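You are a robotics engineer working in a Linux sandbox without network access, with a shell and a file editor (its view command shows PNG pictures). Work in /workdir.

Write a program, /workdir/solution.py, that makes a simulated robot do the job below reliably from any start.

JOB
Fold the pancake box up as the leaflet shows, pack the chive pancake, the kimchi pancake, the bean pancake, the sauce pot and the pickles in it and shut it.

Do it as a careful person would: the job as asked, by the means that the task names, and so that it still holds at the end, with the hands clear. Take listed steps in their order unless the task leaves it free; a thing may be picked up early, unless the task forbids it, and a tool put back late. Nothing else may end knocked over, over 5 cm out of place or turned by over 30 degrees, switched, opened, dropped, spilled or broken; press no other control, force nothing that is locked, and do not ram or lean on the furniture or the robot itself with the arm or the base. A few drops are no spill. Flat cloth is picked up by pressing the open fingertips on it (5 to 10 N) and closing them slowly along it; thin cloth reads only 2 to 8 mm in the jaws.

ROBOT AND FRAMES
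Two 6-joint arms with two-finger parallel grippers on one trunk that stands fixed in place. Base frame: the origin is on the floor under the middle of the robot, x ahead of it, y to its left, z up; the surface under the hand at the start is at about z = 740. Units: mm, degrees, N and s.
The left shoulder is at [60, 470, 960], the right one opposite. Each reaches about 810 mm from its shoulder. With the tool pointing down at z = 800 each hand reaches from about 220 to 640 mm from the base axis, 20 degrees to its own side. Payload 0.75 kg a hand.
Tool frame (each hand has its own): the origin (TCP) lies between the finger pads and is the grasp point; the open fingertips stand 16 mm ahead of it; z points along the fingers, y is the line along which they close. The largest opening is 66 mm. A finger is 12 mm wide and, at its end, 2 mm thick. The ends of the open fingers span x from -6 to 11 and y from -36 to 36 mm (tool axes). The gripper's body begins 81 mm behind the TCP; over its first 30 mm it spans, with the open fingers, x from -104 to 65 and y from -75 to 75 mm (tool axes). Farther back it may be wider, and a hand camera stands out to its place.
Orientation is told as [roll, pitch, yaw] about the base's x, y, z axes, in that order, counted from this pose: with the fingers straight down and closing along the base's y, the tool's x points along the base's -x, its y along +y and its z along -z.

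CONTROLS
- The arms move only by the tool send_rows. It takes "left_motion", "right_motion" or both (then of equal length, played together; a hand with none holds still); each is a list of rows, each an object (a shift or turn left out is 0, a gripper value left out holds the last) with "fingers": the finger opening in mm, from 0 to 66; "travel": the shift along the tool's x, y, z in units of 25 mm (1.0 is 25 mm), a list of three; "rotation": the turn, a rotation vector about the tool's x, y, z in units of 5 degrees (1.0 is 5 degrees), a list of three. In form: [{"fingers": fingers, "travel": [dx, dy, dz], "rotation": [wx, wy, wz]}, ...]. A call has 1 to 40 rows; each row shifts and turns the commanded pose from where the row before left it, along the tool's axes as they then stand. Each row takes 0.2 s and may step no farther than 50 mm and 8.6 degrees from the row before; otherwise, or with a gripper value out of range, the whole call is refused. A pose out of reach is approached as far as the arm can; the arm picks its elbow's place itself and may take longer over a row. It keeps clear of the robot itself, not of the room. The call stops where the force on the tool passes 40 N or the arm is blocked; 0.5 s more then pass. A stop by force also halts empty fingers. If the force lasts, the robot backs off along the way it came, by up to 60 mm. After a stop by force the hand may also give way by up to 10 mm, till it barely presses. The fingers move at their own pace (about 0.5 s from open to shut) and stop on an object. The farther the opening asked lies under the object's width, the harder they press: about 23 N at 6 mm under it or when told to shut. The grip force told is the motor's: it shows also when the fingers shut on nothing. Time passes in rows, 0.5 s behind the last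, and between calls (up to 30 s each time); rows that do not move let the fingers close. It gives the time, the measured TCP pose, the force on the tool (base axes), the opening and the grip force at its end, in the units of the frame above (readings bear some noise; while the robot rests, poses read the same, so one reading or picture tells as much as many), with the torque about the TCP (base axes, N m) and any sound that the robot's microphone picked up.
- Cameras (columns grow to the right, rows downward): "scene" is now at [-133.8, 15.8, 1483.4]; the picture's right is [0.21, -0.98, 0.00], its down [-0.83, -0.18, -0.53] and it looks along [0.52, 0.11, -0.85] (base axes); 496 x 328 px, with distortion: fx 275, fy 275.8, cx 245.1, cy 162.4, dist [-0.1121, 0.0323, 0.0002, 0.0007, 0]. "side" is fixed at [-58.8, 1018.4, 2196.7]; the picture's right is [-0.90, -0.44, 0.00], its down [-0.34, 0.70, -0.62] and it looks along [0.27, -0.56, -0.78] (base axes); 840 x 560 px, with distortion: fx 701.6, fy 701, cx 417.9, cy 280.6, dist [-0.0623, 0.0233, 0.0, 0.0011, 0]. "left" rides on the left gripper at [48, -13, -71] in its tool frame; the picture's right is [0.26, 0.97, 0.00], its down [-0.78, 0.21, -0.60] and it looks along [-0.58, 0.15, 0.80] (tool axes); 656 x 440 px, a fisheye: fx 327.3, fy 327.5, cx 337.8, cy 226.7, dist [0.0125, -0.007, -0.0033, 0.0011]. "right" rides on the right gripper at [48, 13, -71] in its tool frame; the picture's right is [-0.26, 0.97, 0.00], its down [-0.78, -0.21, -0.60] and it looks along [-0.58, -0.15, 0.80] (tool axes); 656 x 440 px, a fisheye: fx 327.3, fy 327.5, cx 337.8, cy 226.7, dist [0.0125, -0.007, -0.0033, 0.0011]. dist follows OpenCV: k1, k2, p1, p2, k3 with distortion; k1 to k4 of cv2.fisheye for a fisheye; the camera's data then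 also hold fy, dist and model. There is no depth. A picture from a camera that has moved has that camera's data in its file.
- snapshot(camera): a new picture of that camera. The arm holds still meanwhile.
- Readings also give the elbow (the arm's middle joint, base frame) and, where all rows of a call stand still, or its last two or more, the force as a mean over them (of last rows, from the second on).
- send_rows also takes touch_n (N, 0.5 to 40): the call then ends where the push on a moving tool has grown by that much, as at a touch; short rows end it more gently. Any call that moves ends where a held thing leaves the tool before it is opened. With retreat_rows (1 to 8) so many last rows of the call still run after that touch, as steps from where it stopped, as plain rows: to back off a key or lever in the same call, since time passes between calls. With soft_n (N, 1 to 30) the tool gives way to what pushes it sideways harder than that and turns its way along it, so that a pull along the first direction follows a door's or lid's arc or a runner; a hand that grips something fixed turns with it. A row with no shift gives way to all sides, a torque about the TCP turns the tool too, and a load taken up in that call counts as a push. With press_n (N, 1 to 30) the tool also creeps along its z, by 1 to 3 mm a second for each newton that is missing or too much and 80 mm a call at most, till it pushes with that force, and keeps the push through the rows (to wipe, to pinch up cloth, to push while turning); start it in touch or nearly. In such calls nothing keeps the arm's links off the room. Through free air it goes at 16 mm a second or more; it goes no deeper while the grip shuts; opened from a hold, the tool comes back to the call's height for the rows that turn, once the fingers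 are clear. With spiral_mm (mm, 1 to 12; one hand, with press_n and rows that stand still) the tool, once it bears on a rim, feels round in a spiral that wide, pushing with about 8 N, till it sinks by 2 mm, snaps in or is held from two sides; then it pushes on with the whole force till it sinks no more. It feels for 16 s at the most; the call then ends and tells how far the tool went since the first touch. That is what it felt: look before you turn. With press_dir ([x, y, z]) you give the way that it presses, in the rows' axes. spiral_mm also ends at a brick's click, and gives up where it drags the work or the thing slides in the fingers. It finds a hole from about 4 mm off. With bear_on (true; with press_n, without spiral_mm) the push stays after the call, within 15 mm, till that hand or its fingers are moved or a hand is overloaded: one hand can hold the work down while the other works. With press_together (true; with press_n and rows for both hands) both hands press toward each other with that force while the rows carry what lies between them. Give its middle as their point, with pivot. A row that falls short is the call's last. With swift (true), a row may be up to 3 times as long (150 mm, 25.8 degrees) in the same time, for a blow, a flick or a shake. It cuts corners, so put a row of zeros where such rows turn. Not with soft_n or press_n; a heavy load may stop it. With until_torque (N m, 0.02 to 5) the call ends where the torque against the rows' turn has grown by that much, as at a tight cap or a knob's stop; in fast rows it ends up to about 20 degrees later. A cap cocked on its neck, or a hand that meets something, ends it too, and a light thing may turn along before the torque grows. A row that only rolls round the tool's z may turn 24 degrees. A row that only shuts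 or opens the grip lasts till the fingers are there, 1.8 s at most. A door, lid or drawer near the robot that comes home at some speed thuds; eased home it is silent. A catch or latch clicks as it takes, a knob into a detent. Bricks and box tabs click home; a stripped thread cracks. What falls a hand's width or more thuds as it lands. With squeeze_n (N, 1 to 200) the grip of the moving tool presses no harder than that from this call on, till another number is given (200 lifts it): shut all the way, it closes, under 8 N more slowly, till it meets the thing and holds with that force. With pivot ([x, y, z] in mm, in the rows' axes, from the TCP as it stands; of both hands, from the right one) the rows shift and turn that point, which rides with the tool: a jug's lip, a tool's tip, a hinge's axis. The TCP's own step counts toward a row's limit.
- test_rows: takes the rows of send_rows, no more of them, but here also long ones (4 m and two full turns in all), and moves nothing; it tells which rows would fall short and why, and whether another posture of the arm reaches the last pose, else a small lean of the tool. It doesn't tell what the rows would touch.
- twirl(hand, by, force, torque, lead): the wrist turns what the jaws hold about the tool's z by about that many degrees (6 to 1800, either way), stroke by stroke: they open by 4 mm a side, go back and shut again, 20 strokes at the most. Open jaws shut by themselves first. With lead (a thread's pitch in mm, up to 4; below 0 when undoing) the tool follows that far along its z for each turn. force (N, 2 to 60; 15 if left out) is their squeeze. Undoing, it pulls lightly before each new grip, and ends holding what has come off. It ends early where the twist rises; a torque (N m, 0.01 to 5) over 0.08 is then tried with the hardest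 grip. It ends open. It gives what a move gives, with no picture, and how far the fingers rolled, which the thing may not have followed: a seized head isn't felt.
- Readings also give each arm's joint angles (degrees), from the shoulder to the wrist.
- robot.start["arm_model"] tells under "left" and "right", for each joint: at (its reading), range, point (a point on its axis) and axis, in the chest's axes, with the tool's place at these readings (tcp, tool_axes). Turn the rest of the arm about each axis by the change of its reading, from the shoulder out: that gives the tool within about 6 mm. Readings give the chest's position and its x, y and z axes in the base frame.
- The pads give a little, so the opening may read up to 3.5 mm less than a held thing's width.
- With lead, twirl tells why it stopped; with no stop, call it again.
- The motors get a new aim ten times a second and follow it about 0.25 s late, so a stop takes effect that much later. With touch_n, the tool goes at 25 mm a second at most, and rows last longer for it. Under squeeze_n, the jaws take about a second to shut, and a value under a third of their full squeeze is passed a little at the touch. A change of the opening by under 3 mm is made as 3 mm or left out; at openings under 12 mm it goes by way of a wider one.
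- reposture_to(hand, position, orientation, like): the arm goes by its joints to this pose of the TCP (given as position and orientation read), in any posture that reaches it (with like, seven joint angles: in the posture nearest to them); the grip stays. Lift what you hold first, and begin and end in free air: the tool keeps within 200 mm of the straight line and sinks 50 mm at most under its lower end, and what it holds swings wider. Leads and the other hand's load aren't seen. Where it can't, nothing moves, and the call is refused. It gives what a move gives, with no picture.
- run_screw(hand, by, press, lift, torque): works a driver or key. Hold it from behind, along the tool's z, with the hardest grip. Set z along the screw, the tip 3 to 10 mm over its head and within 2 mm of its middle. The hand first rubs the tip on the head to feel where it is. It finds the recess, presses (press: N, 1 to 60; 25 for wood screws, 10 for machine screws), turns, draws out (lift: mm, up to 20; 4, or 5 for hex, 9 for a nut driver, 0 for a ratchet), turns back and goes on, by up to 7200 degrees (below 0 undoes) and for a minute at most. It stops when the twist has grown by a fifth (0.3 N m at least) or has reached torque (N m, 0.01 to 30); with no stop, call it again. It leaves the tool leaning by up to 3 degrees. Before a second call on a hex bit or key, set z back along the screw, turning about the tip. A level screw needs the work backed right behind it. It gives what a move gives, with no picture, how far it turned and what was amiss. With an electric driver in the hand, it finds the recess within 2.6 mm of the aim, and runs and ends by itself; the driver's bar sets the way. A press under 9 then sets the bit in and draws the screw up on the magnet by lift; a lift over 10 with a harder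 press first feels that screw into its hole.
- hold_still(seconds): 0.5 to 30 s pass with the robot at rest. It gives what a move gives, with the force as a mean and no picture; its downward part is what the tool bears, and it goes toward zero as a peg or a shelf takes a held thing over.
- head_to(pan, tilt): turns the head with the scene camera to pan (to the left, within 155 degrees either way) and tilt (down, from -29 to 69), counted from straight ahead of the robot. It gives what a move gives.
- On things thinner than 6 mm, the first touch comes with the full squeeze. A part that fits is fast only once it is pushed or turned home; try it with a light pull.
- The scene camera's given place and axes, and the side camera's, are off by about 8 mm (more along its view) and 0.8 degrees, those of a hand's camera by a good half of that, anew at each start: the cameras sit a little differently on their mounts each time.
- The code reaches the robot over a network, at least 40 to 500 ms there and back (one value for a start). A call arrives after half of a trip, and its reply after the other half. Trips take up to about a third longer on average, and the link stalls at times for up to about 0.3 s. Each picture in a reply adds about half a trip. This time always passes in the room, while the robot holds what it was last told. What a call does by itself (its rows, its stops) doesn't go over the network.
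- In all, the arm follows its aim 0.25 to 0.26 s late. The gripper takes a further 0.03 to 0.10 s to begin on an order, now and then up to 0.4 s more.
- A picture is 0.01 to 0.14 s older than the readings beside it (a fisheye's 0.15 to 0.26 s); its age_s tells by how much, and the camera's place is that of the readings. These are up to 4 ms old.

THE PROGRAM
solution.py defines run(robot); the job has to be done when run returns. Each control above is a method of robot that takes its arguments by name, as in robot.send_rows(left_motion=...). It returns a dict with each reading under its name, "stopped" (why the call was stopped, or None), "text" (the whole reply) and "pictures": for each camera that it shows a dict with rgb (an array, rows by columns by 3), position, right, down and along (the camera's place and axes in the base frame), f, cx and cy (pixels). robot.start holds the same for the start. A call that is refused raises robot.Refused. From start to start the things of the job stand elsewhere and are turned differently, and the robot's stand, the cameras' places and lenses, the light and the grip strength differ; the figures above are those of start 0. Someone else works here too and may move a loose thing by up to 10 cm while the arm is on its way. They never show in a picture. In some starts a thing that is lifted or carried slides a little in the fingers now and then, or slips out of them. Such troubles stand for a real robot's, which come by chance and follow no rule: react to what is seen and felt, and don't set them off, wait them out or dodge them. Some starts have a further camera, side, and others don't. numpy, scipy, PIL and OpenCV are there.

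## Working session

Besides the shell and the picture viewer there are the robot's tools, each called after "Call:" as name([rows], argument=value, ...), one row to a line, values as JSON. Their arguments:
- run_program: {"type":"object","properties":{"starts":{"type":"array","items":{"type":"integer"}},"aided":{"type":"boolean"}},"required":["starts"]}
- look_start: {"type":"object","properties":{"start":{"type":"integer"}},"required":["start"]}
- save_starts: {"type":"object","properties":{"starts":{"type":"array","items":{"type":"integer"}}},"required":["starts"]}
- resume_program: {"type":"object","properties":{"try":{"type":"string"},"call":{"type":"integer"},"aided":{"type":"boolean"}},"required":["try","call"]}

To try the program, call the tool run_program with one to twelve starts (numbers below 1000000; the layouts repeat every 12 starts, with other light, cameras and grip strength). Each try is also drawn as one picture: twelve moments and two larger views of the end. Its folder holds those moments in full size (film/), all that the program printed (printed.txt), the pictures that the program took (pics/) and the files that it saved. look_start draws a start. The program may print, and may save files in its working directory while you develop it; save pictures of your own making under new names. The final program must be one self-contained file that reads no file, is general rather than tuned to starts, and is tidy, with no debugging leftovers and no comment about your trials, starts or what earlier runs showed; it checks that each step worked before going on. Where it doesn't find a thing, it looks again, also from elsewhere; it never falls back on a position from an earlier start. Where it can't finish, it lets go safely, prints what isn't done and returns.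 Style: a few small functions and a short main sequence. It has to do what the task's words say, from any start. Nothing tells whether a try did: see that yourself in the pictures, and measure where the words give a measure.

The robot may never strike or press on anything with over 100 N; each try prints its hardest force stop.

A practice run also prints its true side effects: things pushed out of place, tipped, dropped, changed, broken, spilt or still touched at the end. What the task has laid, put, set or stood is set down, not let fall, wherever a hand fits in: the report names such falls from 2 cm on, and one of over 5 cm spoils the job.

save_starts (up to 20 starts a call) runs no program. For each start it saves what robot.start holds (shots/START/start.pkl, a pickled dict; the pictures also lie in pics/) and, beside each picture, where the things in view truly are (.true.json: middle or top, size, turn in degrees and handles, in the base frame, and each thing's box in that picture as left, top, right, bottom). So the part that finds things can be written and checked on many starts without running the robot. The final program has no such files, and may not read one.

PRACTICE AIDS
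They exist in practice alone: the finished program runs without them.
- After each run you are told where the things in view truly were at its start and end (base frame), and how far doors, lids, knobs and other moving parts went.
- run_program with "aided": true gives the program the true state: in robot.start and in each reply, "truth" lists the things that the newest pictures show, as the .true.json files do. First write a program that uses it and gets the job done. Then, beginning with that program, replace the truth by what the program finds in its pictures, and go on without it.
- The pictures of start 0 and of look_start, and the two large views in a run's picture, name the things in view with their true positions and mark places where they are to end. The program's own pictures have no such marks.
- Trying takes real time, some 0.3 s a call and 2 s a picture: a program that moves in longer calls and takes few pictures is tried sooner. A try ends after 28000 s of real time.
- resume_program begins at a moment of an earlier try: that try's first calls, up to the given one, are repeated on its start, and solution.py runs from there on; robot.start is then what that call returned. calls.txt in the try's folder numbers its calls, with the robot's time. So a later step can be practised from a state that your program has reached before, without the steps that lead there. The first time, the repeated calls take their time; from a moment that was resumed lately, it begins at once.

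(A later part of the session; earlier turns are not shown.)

```bash
cd /workdir; cat > w/cam.py <<'E'
import numpy as np, cv2, pickle, json
from PIL import Image
np.set_printoptions(precision=1,suppress=True,linewidth=170)
def K(p): return np.array([[p['f'],0,p['cx']],[0,p.get('fy',p['f']),p['cy']],[0,0,1.]])
def axes(p): return np.array([p['right'],p['down'],p['along']],float).T
def rays(p,uv):
    uv=np.array(uv,float).reshape(-1,1,2); d=np.array(p['dist'],float)
    n=(cv2.fisheye.undistortPoints(uv,K(p),d) if p['model']=='fisheye' else cv2.undistortPoints(uv,K(p),d)).reshape(-1,2)
    r=np.c_[n,np.ones(len(n))]@axes(p).T
    return r/np.linalg.norm(r,axis=1)[:,None]
def onz(p,uv,z=740):
    r=rays(p,uv); o=np.array(p['position'],float)
    return o+r*((z-o[2])/r[:,2])[:,None]
def proj(p,X):
    c=(np.array(X,float).reshape(-1,3)-np.array(p['position']))@axes(p); d=np.array(p['dist'],float)
    if p['model']=='fisheye':
        r=np.hypot(c[:,0],c[:,1])+1e-9; t=np.arctan2(r,c[:,2]); td=t*(1+d[0]*t**2+d[1]*t**4+d[2]*t**6+d[3]*t**8)
        x,y=c[:,0]/r*td,c[:,1]/r*td
    else:
        a,b=c[:,0]/c[:,2],c[:,1]/c[:,2]; r2=a*a+b*b; k=1+d[0]*r2+d[1]*r2**2+d[4]*r2**3
        x=a*k+2*d[2]*a*b+d[3]*(r2+2*a*a); y=b*k+d[2]*(r2+2*b*b)+2*d[3]*a*b
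    return np.c_[x*p['f']+p['cx'],y*p['fy']+p['cy']]
def start(i): return pickle.load(open(f'/workdir/shots/{i}/start.pkl','rb'))
def load(f):
    p=json.load(open(f[:-4]+'.json')); p['rgb']=np.array(Image.open(f).convert('RGB')); return p
def tri(obs):
    A=np.zeros((3,3));b=np.zeros(3)
    for p,uv in obs:
        r=rays(p,uv)[0]; M=np.eye(3)-np.outer(r,r); A+=M; b+=M@np.array(p['position'])
    return np.linalg.solve(A,b)
def sheet(ims,cols,f='/workdir/w/a.png',scale=1):
    h=max(i.shape[0] for i in ims); w=max(i.shape[1] for i in ims); rows=-(-len(ims)//cols)
    a=np.zeros((rows*h,cols*w,3),np.uint8)
    for k,i in enumerate(ims): a[k//cols*h:k//cols*h+i.shape[0],k%cols*w:k%cols*w+i.shape[1]]=i
    if scale!=1: a=cv2.resize(a,None,fx=scale,fy=scale,interpolation=cv2.INTER_AREA if scale<1 else cv2.INTER_CUBIC)
    Image.fromarray(a).save(f)
E
cd w; python3 -c "
from cam import *
s=start(0); sc=s['pictures']['scene']; si=s['pictures']['side']
print(onz(sc,[[257,88],[380,111]]))
print(tri([(sc,[268,3]),(si,[260,212])]),tri([(sc,[397,17]),(si,[358,115])]))
print(onz(si,[[137,402],[374,113],[400,530],[576,176]]))
print(onz(si,[[590,156],[735,205]],z=830))
sheet([si['rgb'][40:560,100:800]],1,scale=2)
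"
```

```text
[[ 669.4  141.6  740. ]
 [ 654.4 -331.5  740. ]]
[ 783.9  138.5 1014.4] [ 736.9 -260.6 1043.4]
[[ 887.   590.3  740. ]
 [ 891.7 -605.4  740. ]
 [ 193.5  585.   740. ]
 [ 197.3 -605.7  740. ]]
[[ 170.8 -605.9  830. ]
 [-252.  -589.7  830. ]]
```

View /workdir/w/a.png

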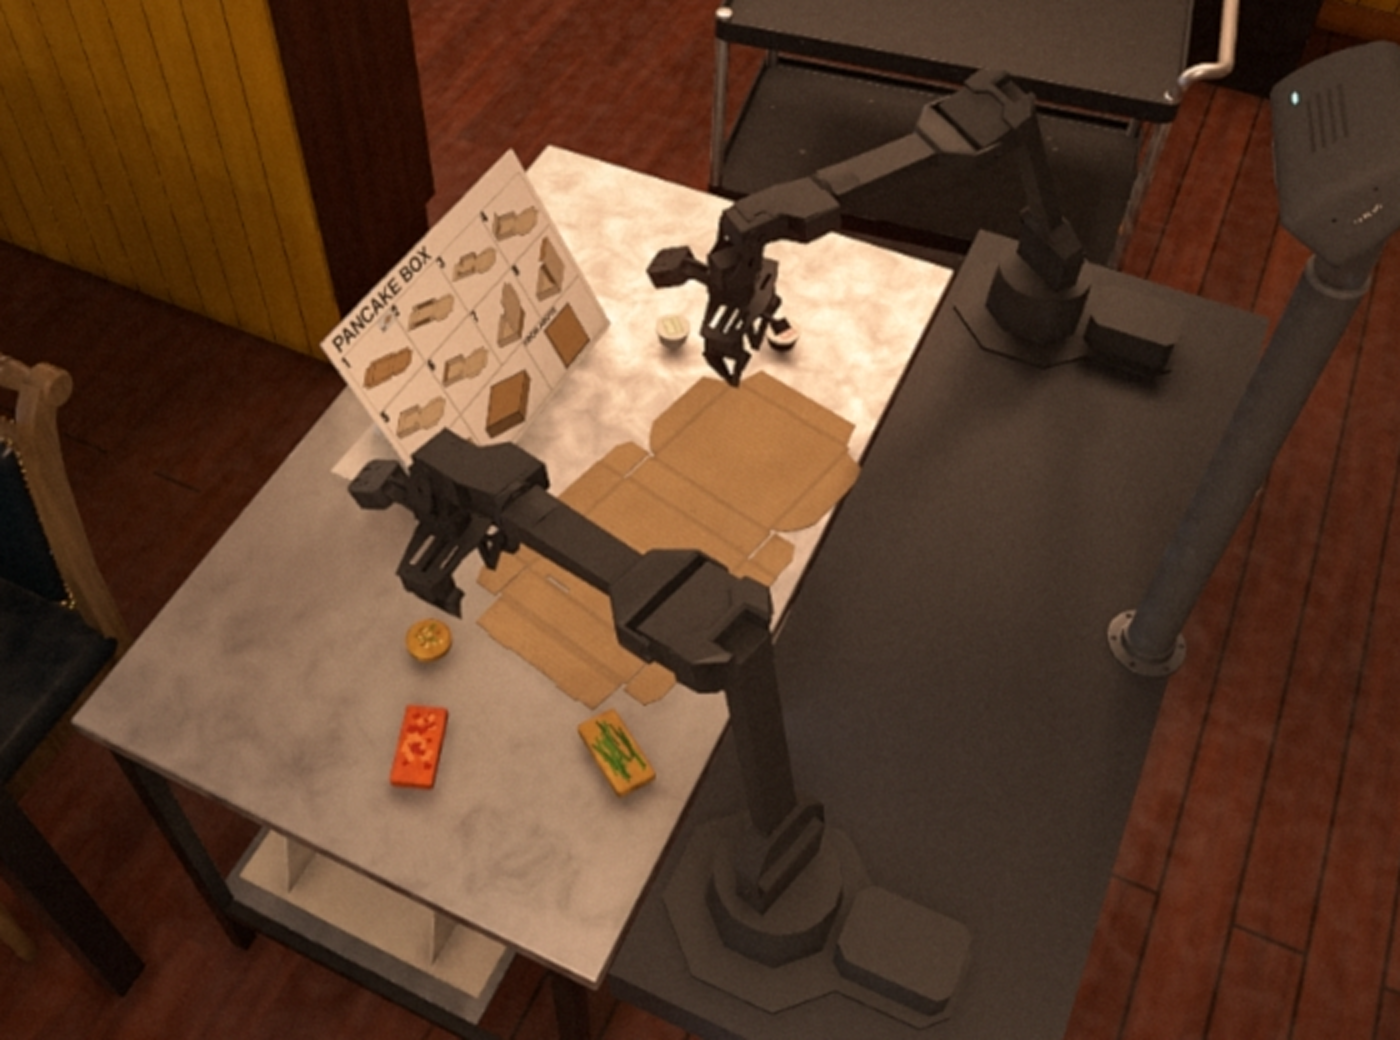

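```bash
cd /workdir; cat > w/lib0.py <<'E'
import numpy as np, cv2, pickle
from scipy.spatial.transform import Rotation as Rot
np.set_printoptions(precision=1,suppress=True,linewidth=170)
DOWN=np.diag([-1.,1,-1])
def rpy(o): return Rot.from_euler('xyz',o,degrees=True).as_matrix()@DOWN
def torpy(R): return Rot.from_matrix(R@DOWN).as_euler('xyz',degrees=True)
def pose(r,h): return np.array(r[h+'_position'],float),rpy(r[h+'_orientation'])
def rows_to(p0,R0,p1,R1,step=30,turn=8,fingers=None):
    w=Rot.from_matrix(R0.T@R1).as_rotvec(degrees=True)
    n=max(1,int(np.ceil(max(np.linalg.norm(p1-p0)/step,np.linalg.norm(w)/turn))))
    out=[];R=R0
    for i in range(n):
        row={'travel':list(map(float,R.T@(p1-p0)/n/25)),'rotation':list(map(float,w/n/5))}
        if fingers is not None: row['fingers']=fingers
        out.append(row); R=R@Rot.from_rotvec(w/n,degrees=True).as_matrix()
    return out
E
cat w/lib0.py > solution.py; cat >> solution.py <<'E'
def run(robot):
    r=robot.start
    cmd={h:pose(r,h) for h in ('left','right')}
    def go(h,p,o,**k):
        p=np.array(p,float);R=rpy(o)
        r=robot.send_rows(**{h+'_motion':rows_to(*cmd[h],p,R)},**k)
        cmd[h]=(p,R)
        print(r['t'],h,p,o,'->',r[h+'_position'],r[h+'_orientation'],r[h+'_force'],r['stopped'],list(r['pictures']))
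        return r
    r=go('right',[560,-60,950],[0,-40,0])
    print(r['text']); print([k for k in r]); print(r.get('truth'))
    r=robot.snapshot(camera='right'); print(r['text']); print([t['name'] for t in r['truth']] if isinstance(r['truth'],list) else r['truth'])
    for z,x in ((975,670),(890,645),(820,620)):
        for y in (70,-30,-130,-220):
            go('right',[x+0.1*(y+60),y,z],[0,-40,0]); robot.snapshot(camera='right')
    go('right',[400,-100,1050],[0,30,0]); robot.snapshot(camera='right')
    go('right',[300,-400,1000],[0,0,0])
    go('left',[400,130,1000],[0,30,0]); robot.snapshot(camera='left')
    r=robot.snapshot(camera='scene')
    print(robot.test_rows(left_motion=[{'travel':[-20,0,0]}])['text'])
    print(robot.head_to(pan=0,tilt=52)['text'][:200])
    print([m for m in dir(robot) if not m.startswith('_')])
E
```

```text
(no output)
```

Call:
run_program(starts=[0], aided=true)

```text
start 0: the program ran to its end; ended at 46 s after 34 calls; force stops 0; side effects: none; picture: runs/002_start0/film.png
truly, at the start (base frame, mm): pancake box middle [394.0, 90.0, 741.0], turned 166.0 degrees; chive pancake middle [299.0, 345.0, 748.0], turned -34.0 degrees; pancake box inside top [394.0, 88.0, 743.0], turned 166.0 degrees; kimchi pancake middle [505.0, 437.0, 748.0], turned 110.0 degrees; bean pancake middle [571.0, 309.0, 748.0], turned 143.0 degrees; sauce pot middle [379.0, -353.0, 752.0], turned -25.0 degrees; pickles middle [524.0, -291.0, 752.0], turned -49.0 degrees; pancake box lid middle [337.0, -140.0, 741.0], turned to 0.0 degrees (shut 90.0, open 0.0); pancake box back wall middle [365.0, -28.0, 741.0], turned to -0.0 degrees (shut 90.0, open 0.0); pancake box right lid wing middle [224.0, -115.0, 741.0], turned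 to 0.0 degrees (shut 90.0, open 0.0); pancake box right back ear middle [243.0, 3.0, 741.0], turned to 0.0 degrees (shut 90.0, open 0.0); pancake box left lid wing middle [448.0, -171.0, 741.0], turned to 0.0 degrees (shut 90.0, open 0.0); pancake box left back ear middle [487.0, -58.0, 741.0], turned to 0.0 degrees (shut 90.0, open 0.0); pancake box inner wall middle [437.0, 259.0, 741.0], turned to 0.0 degrees (shut 90.0, open 0.0); pancake box lid flap middle [310.0, -247.0, 741.0], turned to 0.0 degrees (shut 90.0, open 0.0); pancake box wall top middle [430.0, 233.0, 741.0], turned to -0.0 degrees (shut 90.0, open 0.0)
truly, at the end (base frame, mm): pancake box middle [394.0, 90.0, 741.0], turned 166.0 degrees; chive pancake middle [299.0, 345.0, 748.0], turned -34.0 degrees; pancake box inside top [394.0, 88.0, 743.0], turned 166.0 degrees; kimchi pancake middle [505.0, 437.0, 748.0], turned 110.0 degrees; bean pancake middle [571.0, 309.0, 748.0], turned 143.0 degrees; sauce pot middle [379.0, -353.0, 752.0], turned -25.0 degrees; pickles middle [524.0, -291.0, 752.0], turned -49.0 degrees; pancake box front wall middle [424.0, 207.0, 741.0], turned to -0.0 degrees (shut 90.0, open 0.0); pancake box wall top middle [430.0, 233.0, 741.0], turned to -0.0 degrees (shut 90.0, open 0.0); pancake box inner wall middle [437.0, 259.0, 741.0], turned to 0.0 degrees (shut 90.0, open 0.0); pancake box right side middle [272.0, 120.0, 741.0], turned to 0.0 degrees (shut 90.0, open 0.0); pancake box left side middle [516.0, 59.0, 741.0], turned to 0.0 degrees (shut 90.0, open 0.0); pancake box right front ear middle [302.0, 239.0, 741.0], turned to -0.0 degrees (shut 90.0, open 0.0); pancake box left front ear middle [546.0, 178.0, 741.0], turned to -0.0 degrees (shut 90.0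, open 0.0); pancake box back wall middle [365.0, -28.0, 741.0], turned to -0.0 degrees (shut 90.0, open 0.0); pancake box right back ear middle [243.0, 3.0, 741.0], turned to 0.0 degrees (shut 90.0, open 0.0)
truly, parts that move: pancake box lid turns from 90 (shut) to 0 (open) degrees: 0 at the start, 0 to 0 on the way, 0 at the end; pancake box back wall turns from 90 (shut) to 0 (open) degrees: -0 at the start, -0 to -0 on the way, -0 at the end; pancake box right lid wing turns from 90 (shut) to 0 (open) degrees: 0 at the start, 0 to 0 on the way, 0 at the end; pancake box right back ear turns from 90 (shut) to 0 (open) degrees: 0 at the start, 0 to 0 on the way, 0 at the end; pancake box left lid wing turns from 90 (shut) to 0 (open) degrees: 0 at the start, 0 to 0 on the way, 0 at the end; pancake box left back ear turns from 90 (shut) to 0 (open) degrees: 0 at the start, 0 to 0 on the way, 0 at the end; pancake box inner wall turns from 90 (shut) to 0 (open) degrees: 0 at the start, 0 to 0 on the way, 0 at the end; pancake box lid flap turns from 90 (shut) to 0 (open) degrees: 0 at the start, 0 to 0 on the way, 0 at the end
s': [-0.97, 0.24, 0.0], 'pivot': [359.0, -51.0, 741.0], 'now': 0.0, 'shut_open': [90.0, 0.0]}]
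taken
['pancake box', 'chive pancake', 'pancake box inside', 'kimchi pancake', 'bean pancake', 'sauce pot', 'pickles', 'pancake box leaflet', 'pancake box left back ear', 'pancake box left side', 'pancake box left lid wing', 'pancake box inner wall', 'pancake box back wall', 'pancake box wall top', 'pancake box front wall', 'pancake box lid']
4.4 right [683.  70. 975.] [0, -40, 0] -> [582.5, -35.1, 956.3] [0.3, -39.9, -0.3] [-3.4, -3.5, 0.6] None []
6.8 right [673. -30. 975.] [0, -40, 0] -> [571.4, -136.2, 941.3] [-0.7, -38.7, 0.2] [8.6, 8.3, -1.3] None []
8.9 right [ 663. -130.  975.] [0, -40, 0] -> [563.0, -236.4, 944.5] [-0.2, -38.9, -0.3] [7.2, 4.9, -1.0] None []
11.2 right [ 654. -220.  975.] [0, -40, 0] -> [553.9, -326.3, 944.8] [0.2, -38.9, -0.4] [7.9, 3.8, -0.7] None []
15.0 right [658.  70. 890.] [0, -40, 0] -> [555.7, -36.7, 870.7] [0.2, -39.9, 0.0] [-7.9, -9.1, 0.7] None []
17.2 right [648. -30. 890.] [0, -40, 0] -> [547.5, -136.5, 857.4] [-0.7, -38.9, 0.1] [7.0, 6.9, -2.5] None []
19.5 right [ 638. -130.  890.] [0, -40, 0] -> [537.8, -235.3, 858.7] [-0.2, -39.0, -0.2] [6.2, 5.2, -3.5] None []
21.8 right [ 629. -220.  890.] [0, -40, 0] -> [528.2, -324.6, 860.2] [0.4, -39.0, -0.8] [6.9, 2.4, -3.5] None []
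25.2 right [633.  70. 820.] [0, -40, 0] -> [531.1, -35.2, 800.4] [0.2, -39.9, 0.0] [-6.1, -6.8, 2.0] None []
27.4 right [623. -30. 820.] [0, -40, 0] -> [521.6, -136.6, 787.6] [-0.7, -39.0, 0.1] [5.4, 6.0, -4.7] None []
29.9 right [ 613. -130.  820.] [0, -40, 0] -> [511.3, -235.5, 791.3] [-0.1, -39.2, -0.4] [5.3, 3.8, -4.2] None []
32.1 right [ 604. -220.  820.] [0, -40, 0] -> [503.6, -323.9, 792.4] [0.4, -39.3, -0.7] [5.1, 3.0, -5.5] None []
36.1 right [ 400. -100. 1050.] [0, 30, 0] -> [300.9, -207.9, 1029.4] [0.7, 29.4, 0.4] [-4.8, -3.2, -2.3] None []
39.9 right [ 300. -400. 1000.] [0, 0, 0] -> [200.1, -505.3, 975.9] [1.1, 0.2, 0.2] [3.8, -1.1, 2.5] None []
42.4 left [ 400.  130. 1000.] [0, 30, 0] -> [399.6, 131.2, 1000.6] [0.5, 29.4, 0.3] [-10.0, 7.5, -4.1] None []
left hand would fall short: row 1 (row 1: joint 5 at its end (1 is at the shoulder); short by 481.0 mm and 0.0 degrees; no clear posture reaches the last pose from here)
t: 45.5
left_position: [399.7, 130.7, 1001.1]
left_orientation: [0.3, 29.5, 0.1]
left_force: [-10.7, 8.8, -3.5]
left_moment: [-0.08, -0.18, 0.1]
left_opening: 65.9
left_grip_force: 0.0
left_joint angl
['Refused', 'start']
```

```bash
cd /workdir; ls -R runs/002_start0 | head -70 | tr '\n' ' '; head -c 2500 runs/002_start0/printed.txt; echo; head -5 runs/002_start0/calls.txt | cut -c1-300
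```

```text
runs/002_start0: calls.txt film film.png pics printed.txt solution.py  runs/002_start0/film: 00_0s.png 01_7s.png 02_7s.png 03_15s.png 04_22s.png 05_27s.png 06_27s.png 07_32s.png 08_40s.png 09_43s.png 10_43s.png 11_46s.png  runs/002_start0/pics: 000_left.json 000_left.png 000_right.json 000_right.png 000_scene.json 000_scene.png 000_side.json 000_side.png 002_right.json 002_right.png 004_right.json 004_right.png 007_right.json 007_right.png 009_right.json 009_right.png 011_right.json 011_right.png 014_right.json 014_right.png 016_right.json 016_right.png 018_right.json 018_right.png 021_right.json 021_right.png 023_right.json 023_right.png 026_right.json 026_right.png 028_right.json 028_right.png 030_right.json 030_right.png 033_right.json 033_right.png 037_left.json 037_left.png 038_scene.json 038_scene.png 2.3 right [560. -60. 950.] [0, -40, 0] -> [557.0, -60.7, 949.9] [0.0, -39.1, 0.0] [-7.2, -8.3, -0.5] None []
t: 2.3
left_position: [459.0, 353.0, 999.5]
left_orientation: [0.2, 0.9, -0.1]
left_force: [-0.3, 0.1, 0.3]
left_moment: [-0.01, 0.08, 0.01]
left_opening: 65.9
left_grip_force: 0.0
left_joint angles: [16.3, 12.3, 0.0, 85.6, 0.1, 83.0, 16.1]
left_elbow: [177.1, 435.7, 1241.0]
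right_position: [557.0, -60.7, 949.9]
right_orientation: [0.0, -39.1, 0.0]
right_force: [-7.2, -8.3, -0.5]
right_moment: [-0.1, 0.15, -0.1]
right_opening: 65.9
right_grip_force: 0.1
right_joint angles: [47.8, 44.8, 0.0, 50.0, -32.3, 60.8, 57.7]
right_elbow: [231.1, -282.0, 1131.0]
right joints allow a turn about the tool's z of: [110.0, -230.0]
chest position: [-0.1, -0.0, 960.0]
chest axes: [[1.0, 0.0, 0.0], [0.0, 1.0, 0.0], [0.0, 0.0, 1.0]]
head pan, tilt: [12.2, 57.7]
['stopped', 'text', 't', 'left_position', 'left_orientation', 'left_force', 'left_moment', 'left_opening', 'left_grip_force', 'left_joint angles', 'left_elbow', 'right_position', 'right_orientation', 'right_force', 'right_moment', 'right_opening', 'right_grip_force', 'right_joint angles', 'right_elbow', "right joints allow a turn about the tool's z of", 'chest position', 'chest axes', 'head pan, tilt', 'truth', 'pictures']
[{'name': 'pancake box', 'centre': [394.0, 90.0, 741.0], 'size': [203.0, 193.0, 3.0], 'yaw': 166.0, 'tilt': 0, 'foot_top_z': [740.0, 743.0]}, {'name': 'chive pancake', 'centre': [299.0, 345.0, 748.0], 'size': [100.0, 50.0, 17.0], 'yaw': -34.0, 'tilt': 0, 'foot_top_z': [740.0, 757.0]}, {'name': 'pancake box inside', 'top': [394.0, 88.0, 743.0], 'size': [176.0, 156.0], 'yaw': 166.0}, {'name': 'kimchi pancake', 'centre': [505.0, 437.0, 748.0], 'size': [100.0, 50.0, 17.0], 'yaw': 110.0, 'tilt': 0, 'foot_top_z': [740.0, 757.0]}, {'name': 'bean pancake', 'centre': [571.0, 309.0, 748.0], 'size': [56.0, 56.0, 17.0], 'yaw': 143.0, 'tilt': 0, 'foot_top_z': [740.0, 757.0]}, {'name': 'sauce pot', 'centre': [379.0, -353.0, 752.0], 'size': [51.0, 51.0, 25.0], 'yaw': -25.0, 'tilt': 0, 'foot_top_z': [740.0, 765.0]}, {'name': 'pickles', 'centre': [524.0, -291.0, 752.0], 'size': [51.0, 51.0, 25.0], 'yaw':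 -49.0, 'tilt': 0, 'foot_top_z': [740.0, 765.0]}, {'name': 'pancake box leaflet', 'centre': [723.0, -70.0, 873.0], 'size': [420.0, 193.0, 265.0], 'yaw': -93.0, 'tilt': 0, 'foot_top_z': [740.0, 1005.0]}, {'name': 'pancake box left back ear', 'centre': [487.0, -58.0, 741.0], 'handles': [[472.0, -75.0, 741.0]], 'm
1 2.3 s send_rows
2 2.7 s snapshot
3 4.4 s send_rows
4 4.8 s snapshot
5 6.8 s send_rows
```

View /workdir/runs/002_start0/film.png

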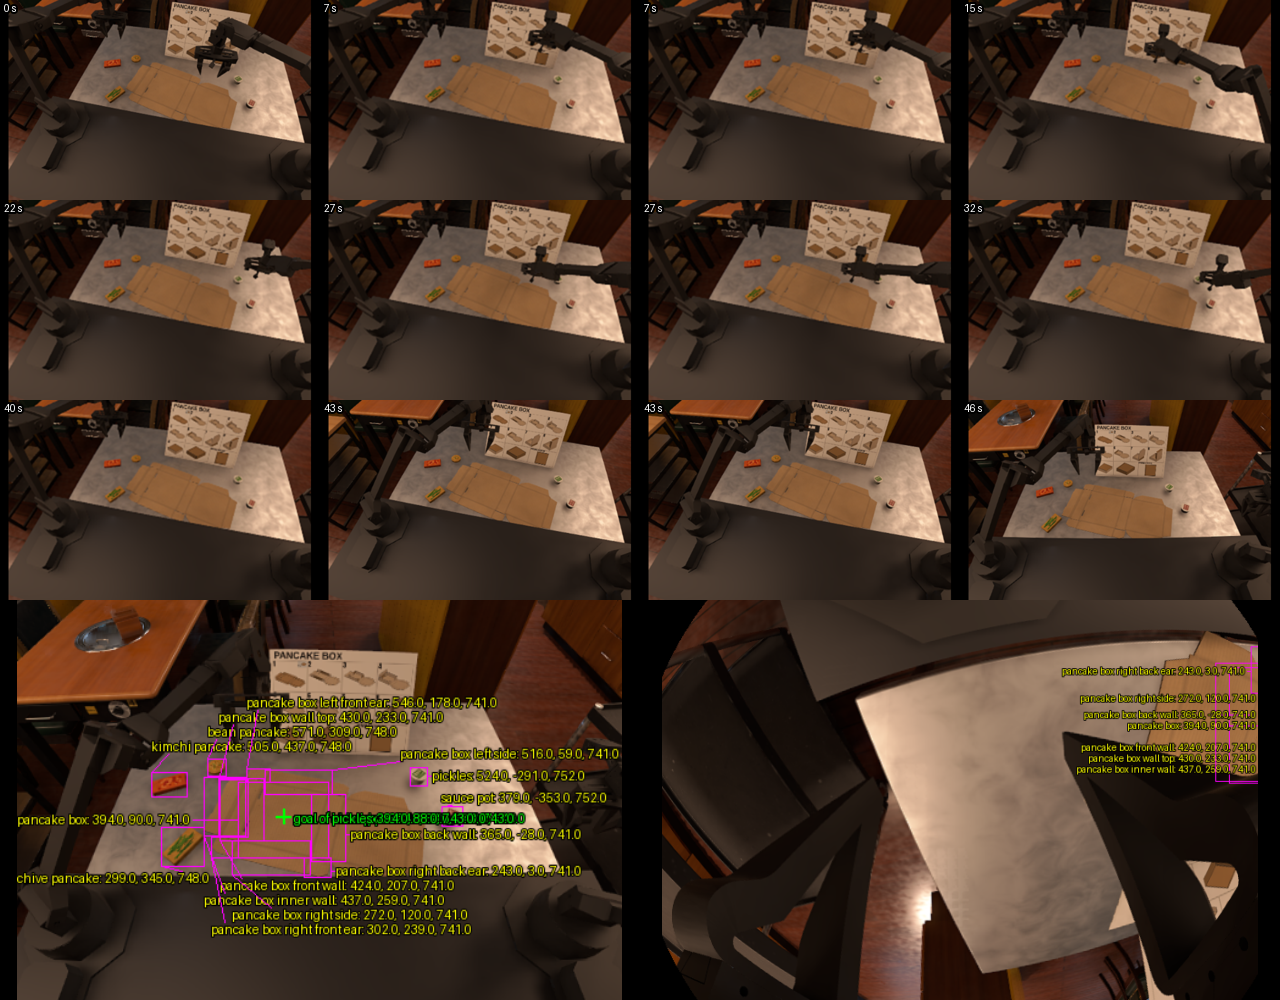

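```bash
cd /workdir/w; python3 -c "
from cam import *
D='../runs/002_start0/pics/'
sheet([load(D+f'{k:03d}_right.png')['rgb'][::-1,::-1] for k in (4,7,14,16)],2,scale=1.3)
"
```

```text
(no output)
```

View /workdir/w/a.png

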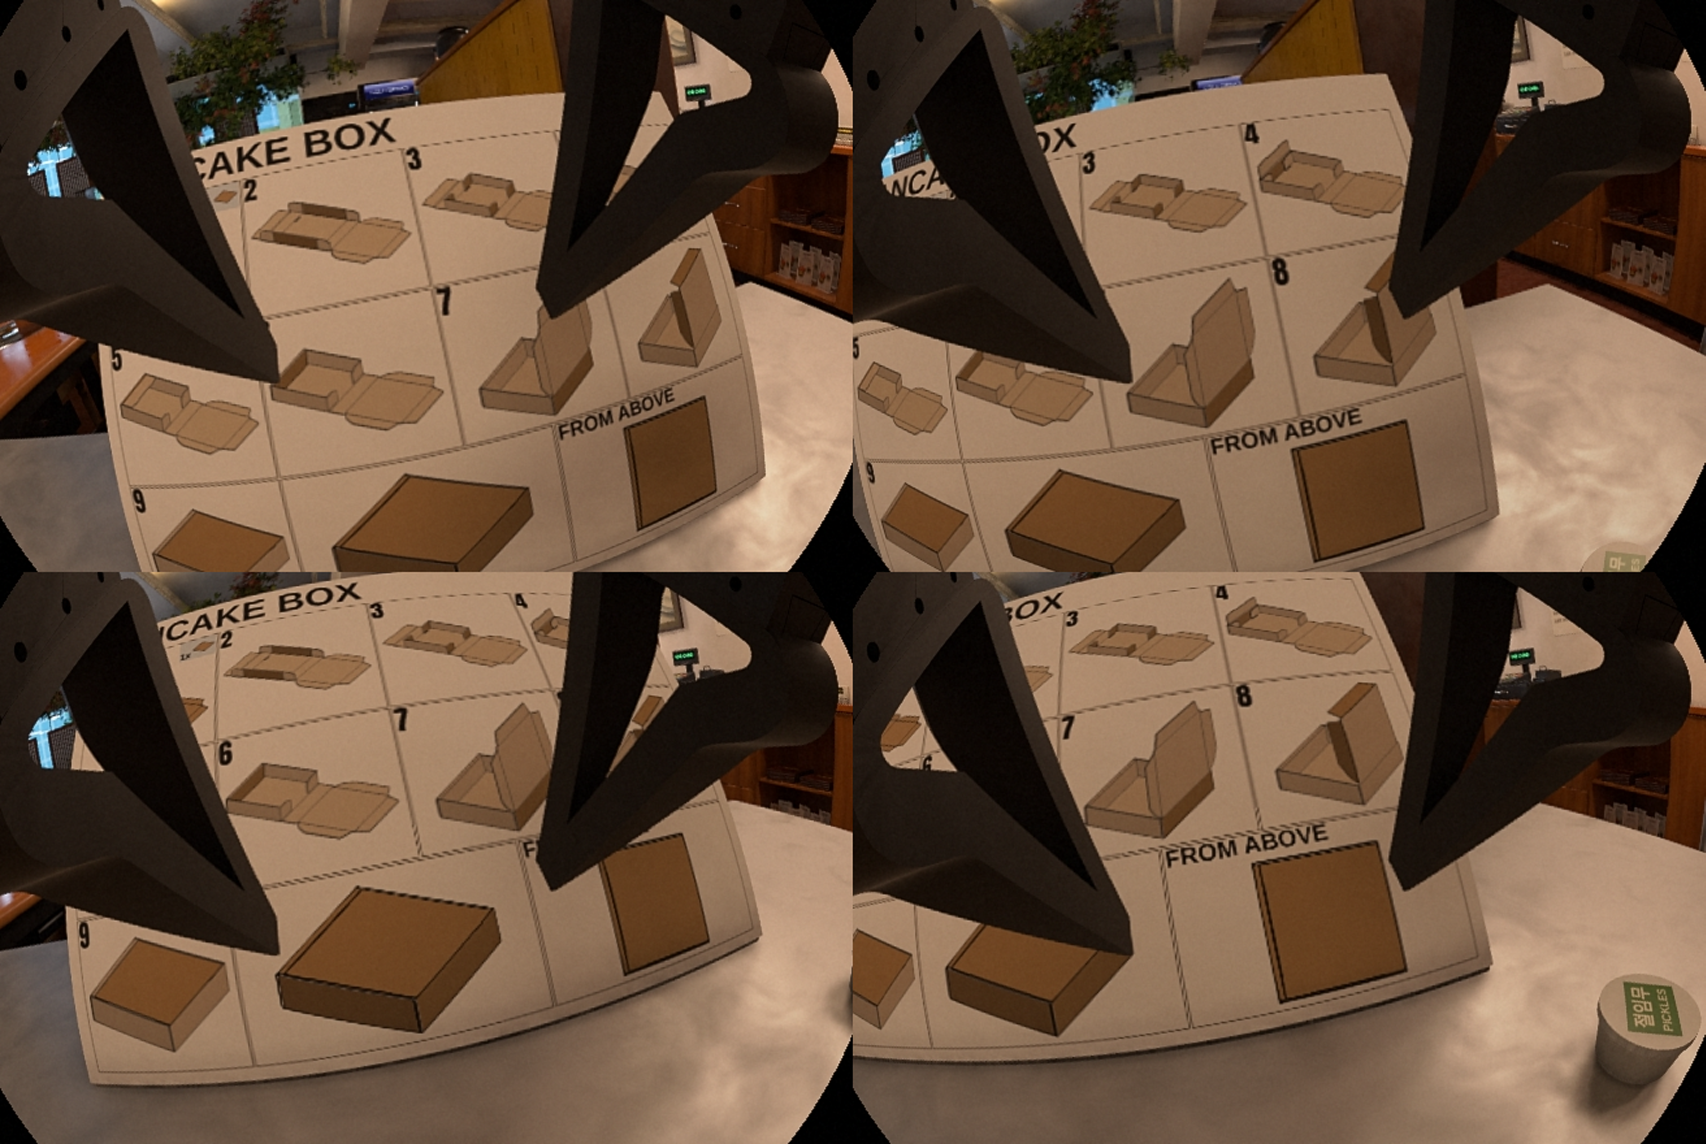

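```bash
cd /workdir; cat w/lib0.py > solution.py; cat >> solution.py <<'E'
def run(robot):
    r=robot.start
    cmd={h:pose(r,h) for h in ('left','right')}
    log=[]
    def go(h,p,o,f=None,**k):
        p=np.array(p,float);R=rpy(o) if np.ndim(o)==1 else o
        r=robot.send_rows(**{h+'_motion':rows_to(*cmd[h],p,R,fingers=f)+[{}]},**k)
        cmd[h]=(p,R)
        print(r['t'],h,p,'->',r[h+'_position'],r[h+'_orientation'],r['stopped'])
        log.append(r)
        return r
    def snap(c):
        r=robot.snapshot(camera=c); log.append(r)
    robot.head_to(pan=0,tilt=52)
    go('right',[380,-300,950],[0,0,0])
    go('left',[640,85,900],[0,-35,-20]); snap('left')
    go('left',[630,10,900],[0,-35,-20]); snap('left')
    go('left',[420,150,900],[0,20,-20]); snap('left')
    go('left',[350,150,850],[0,20,-20]); snap('left')
    go('left',[480,200,820],[0,20,-20]); snap('left')
    go('right',[350,-150,900],[0,20,0]); snap('right')
    go('right',[420,-130,830],[0,20,0]); snap('right')
    go('left',[440,300,775],[0,-35,-104],0); snap('left')
    go('left',[440,300,900],[0,-35,-104],66)
    go('right',[400,-80,880],[0,0,0],0); snap('right')
    go('left',[400,60,900],[0,-55,-75],66); snap('left')
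    go('right',[400,-80,880],[0,0,90],0); snap('left')
    go('right',[400,-80,880],[0,0,90],66); snap('left')
    go('right',[400,-80,880],[0,0,45],30); snap('left'); snap('right')
    go('left',[400,200,950],[0,-55,-75],66)
    go('right',[400,-80,880],[0,0,0],0); snap('left')
    go('right',[400,-80,880],[0,0,90],0); snap('left')
    pickle.dump(log,open('log.pkl','wb'))
E
```

```text
(no output)
```

Call:
run_program(starts=[0], aided=true)

```text
start 0: the program ran to its end; ended at 55 s after 35 calls; force stops 0; side effects: none; picture: runs/003_start0/film.png
truly, at the start (base frame, mm): pancake box middle [394.0, 90.0, 741.0], turned 166.0 degrees; chive pancake middle [299.0, 345.0, 748.0], turned -34.0 degrees; pancake box inside top [394.0, 88.0, 743.0], turned 166.0 degrees; kimchi pancake middle [505.0, 437.0, 748.0], turned 110.0 degrees; bean pancake middle [571.0, 309.0, 748.0], turned 143.0 degrees; sauce pot middle [379.0, -353.0, 752.0], turned -25.0 degrees; pickles middle [524.0, -291.0, 752.0], turned -49.0 degrees; pancake box lid middle [337.0, -140.0, 741.0], turned to 0.0 degrees (shut 90.0, open 0.0); pancake box back wall middle [365.0, -28.0, 741.0], turned to -0.0 degrees (shut 90.0, open 0.0); pancake box right lid wing middle [224.0, -115.0, 741.0], turned to 0.0 degrees (shut 90.0, open 0.0); pancake box right back ear middle [243.0, 3.0, 741.0], turned to 0.0 degrees (shut 90.0, open 0.0); pancake box left lid wing middle [448.0, -171.0, 741.0], turned to 0.0 degrees (shut 90.0, open 0.0); pancake box left back ear middle [487.0, -58.0, 741.0], turned to 0.0 degrees (shut 90.0, open 0.0); pancake box inner wall middle [437.0, 259.0, 741.0], turned to 0.0 degrees (shut 90.0, open 0.0); pancake box lid flap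 middle [310.0, -247.0, 741.0], turned to 0.0 degrees (shut 90.0, open 0.0); pancake box wall top middle [430.0, 233.0, 741.0], turned to -0.0 degrees (shut 90.0, open 0.0)
truly, at the end (base frame, mm): pancake box middle [394.0, 90.0, 741.0], turned 166.0 degrees; chive pancake middle [299.0, 345.0, 748.0], turned -34.0 degrees; pancake box inside top [394.0, 88.0, 743.0], turned 166.0 degrees; kimchi pancake middle [505.0, 437.0, 748.0], turned 110.0 degrees; bean pancake middle [571.0, 309.0, 748.0], turned 143.0 degrees; sauce pot middle [379.0, -353.0, 752.0], turned -25.0 degrees; pickles middle [524.0, -291.0, 752.0], turned -49.0 degrees; pancake box back wall middle [365.0, -28.0, 741.0], turned to -0.0 degrees (shut 90.0, open 0.0); pancake box lid middle [337.0, -140.0, 741.0], turned to 0.0 degrees (shut 90.0, open 0.0); pancake box left back ear middle [487.0, -58.0, 741.0], turned to 0.0 degrees (shut 90.0, open 0.0); pancake box left lid wing middle [448.0, -171.0, 741.0], turned to 0.0 degrees (shut 90.0, open 0.0); pancake box inner wall middle [437.0, 259.0, 741.0], turned to 0.0 degrees (shut 90.0, open 0.0); pancake box wall top middle [430.0, 233.0, 741.0], turned to -0.0 degrees (shut 90.0, open 0.0); pancake box front wall middle [424.0, 207.0, 741.0], turned to -0.0 degrees (shut 90.0, open 0.0); pancake box right lid wing middle [224.0, -115.0, 741.0], turned to 0.0 degrees (shut 90.0, open 0.0); pancake box right back ear middle [243.0, 3.0, 741.0], turned to 0.0 degrees (shut 90.0, open 0.0)
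truly, parts that move: pancake box lid turns from 90 (shut) to 0 (open) degrees: 0 at the start, 0 to 0 on the way, 0 at the end; pancake box back wall turns from 90 (shut) to 0 (open) degrees: -0 at the start, -0 to -0 on the way, -0 at the end; pancake box right lid wing turns from 90 (shut) to 0 (open) degrees: 0 at the start, 0 to 0 on the way, 0 at the end; pancake box right back ear turns from 90 (shut) to 0 (open) degrees: 0 at the start, 0 to 0 on the way, 0 at the end; pancake box left lid wing turns from 90 (shut) to 0 (open) degrees: 0 at the start, 0 to 0 on the way, 0 at the end; pancake box left back ear turns from 90 (shut) to 0 (open) degrees: 0 at the start, 0 to 0 on the way, 0 at the end; pancake box inner wall turns from 90 (shut) to 0 (open) degrees: 0 at the start, 0 to 0 on the way, 0 at the end; pancake box lid flap turns from 90 (shut) to 0 (open) degrees: 0 at the start, 0 to 0 on the way, 0 at the end
4.1 right [ 380. -300.  950.] -> [380.0, -297.7, 947.0] [-0.2, 0.9, -0.2] None
7.6 left [640.  85. 900.] -> [640.6, 86.2, 900.7] [0.2, -34.8, -20.0] None
9.2 left [630.  10. 900.] -> [635.3, 63.3, 896.9] [0.4, -34.5, -20.4] None
12.7 left [420. 150. 900.] -> [427.7, 203.6, 889.9] [0.6, 20.6, -19.7] None
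15.1 left [350. 150. 850.] -> [357.3, 206.2, 842.6] [0.9, 20.6, -20.0] None
17.7 left [480. 200. 820.] -> [485.9, 255.1, 820.7] [0.3, 19.7, -19.7] None
20.6 right [ 350. -150.  900.] -> [349.5, -150.8, 902.2] [0.2, 19.4, 0.3] None
23.1 right [ 420. -130.  830.] -> [419.6, -128.4, 831.5] [0.3, 19.7, 0.0] None
27.4 left [440. 300. 775.] -> [449.9, 352.0, 779.5] [1.0, -34.8, -104.4] None
30.3 left [440. 300. 900.] -> [442.2, 352.3, 891.4] [-1.1, -35.3, -103.7] None
32.0 right [400. -80. 880.] -> [398.5, -79.5, 870.2] [-0.7, 1.1, 0.3] None
35.6 left [400.  60. 900.] -> [406.3, 115.1, 905.0] [1.6, -55.2, -76.4] None
39.6 right [400. -80. 880.] -> [399.6, -80.3, 871.7] [0.7, 0.7, 90.0] None
41.9 right [400. -80. 880.] -> [399.9, -80.6, 871.7] [0.6, 0.7, 90.0] None
44.7 right [400. -80. 880.] -> [399.2, -80.4, 870.7] [0.0, 1.0, 45.0] None
48.0 left [400. 200. 950.] -> [406.3, 254.0, 946.7] [0.3, -54.8, -75.2] None
50.2 right [400. -80. 880.] -> [399.0, -80.4, 870.6] [-0.7, 0.7, 0.2] None
54.4 right [400. -80. 880.] -> [398.9, -81.0, 870.4] [0.7, 0.8, 89.8] None
```

```bash
cd /workdir/w; ls ../runs ../runs/003*; python3 -c "
from cam import *
import glob
fs=sorted(glob.glob('../runs/003_start0/pics/*.png'))[4:]
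print(fs)
sheet([load(f)['rgb'][::-1,::-1] for f in fs[:8]],3)
sheet([load(f)['rgb'][::-1,::-1] for f in fs[8:]],3,'b.png')
"
```

```text
../runs:
002_start0
003_start0

../runs/003_start0:
calls.txt
film
film.png
log.pkl
pics
printed.txt
solution.py
['../runs/003_start0/pics/005_left.png', '../runs/003_start0/pics/007_left.png', '../runs/003_start0/pics/010_left.png', '../runs/003_start0/pics/012_left.png', '../runs/003_start0/pics/014_left.png', '../runs/003_start0/pics/017_right.png', '../runs/003_start0/pics/020_right.png', '../runs/003_start0/pics/022_left.png', '../runs/003_start0/pics/026_right.png', '../runs/003_start0/pics/029_left.png', '../runs/003_start0/pics/031_left.png', '../runs/003_start0/pics/034_left.png', '../runs/003_start0/pics/036_left.png', '../runs/003_start0/pics/037_right.png', '../runs/003_start0/pics/041_left.png', '../runs/003_start0/pics/044_left.png']
```

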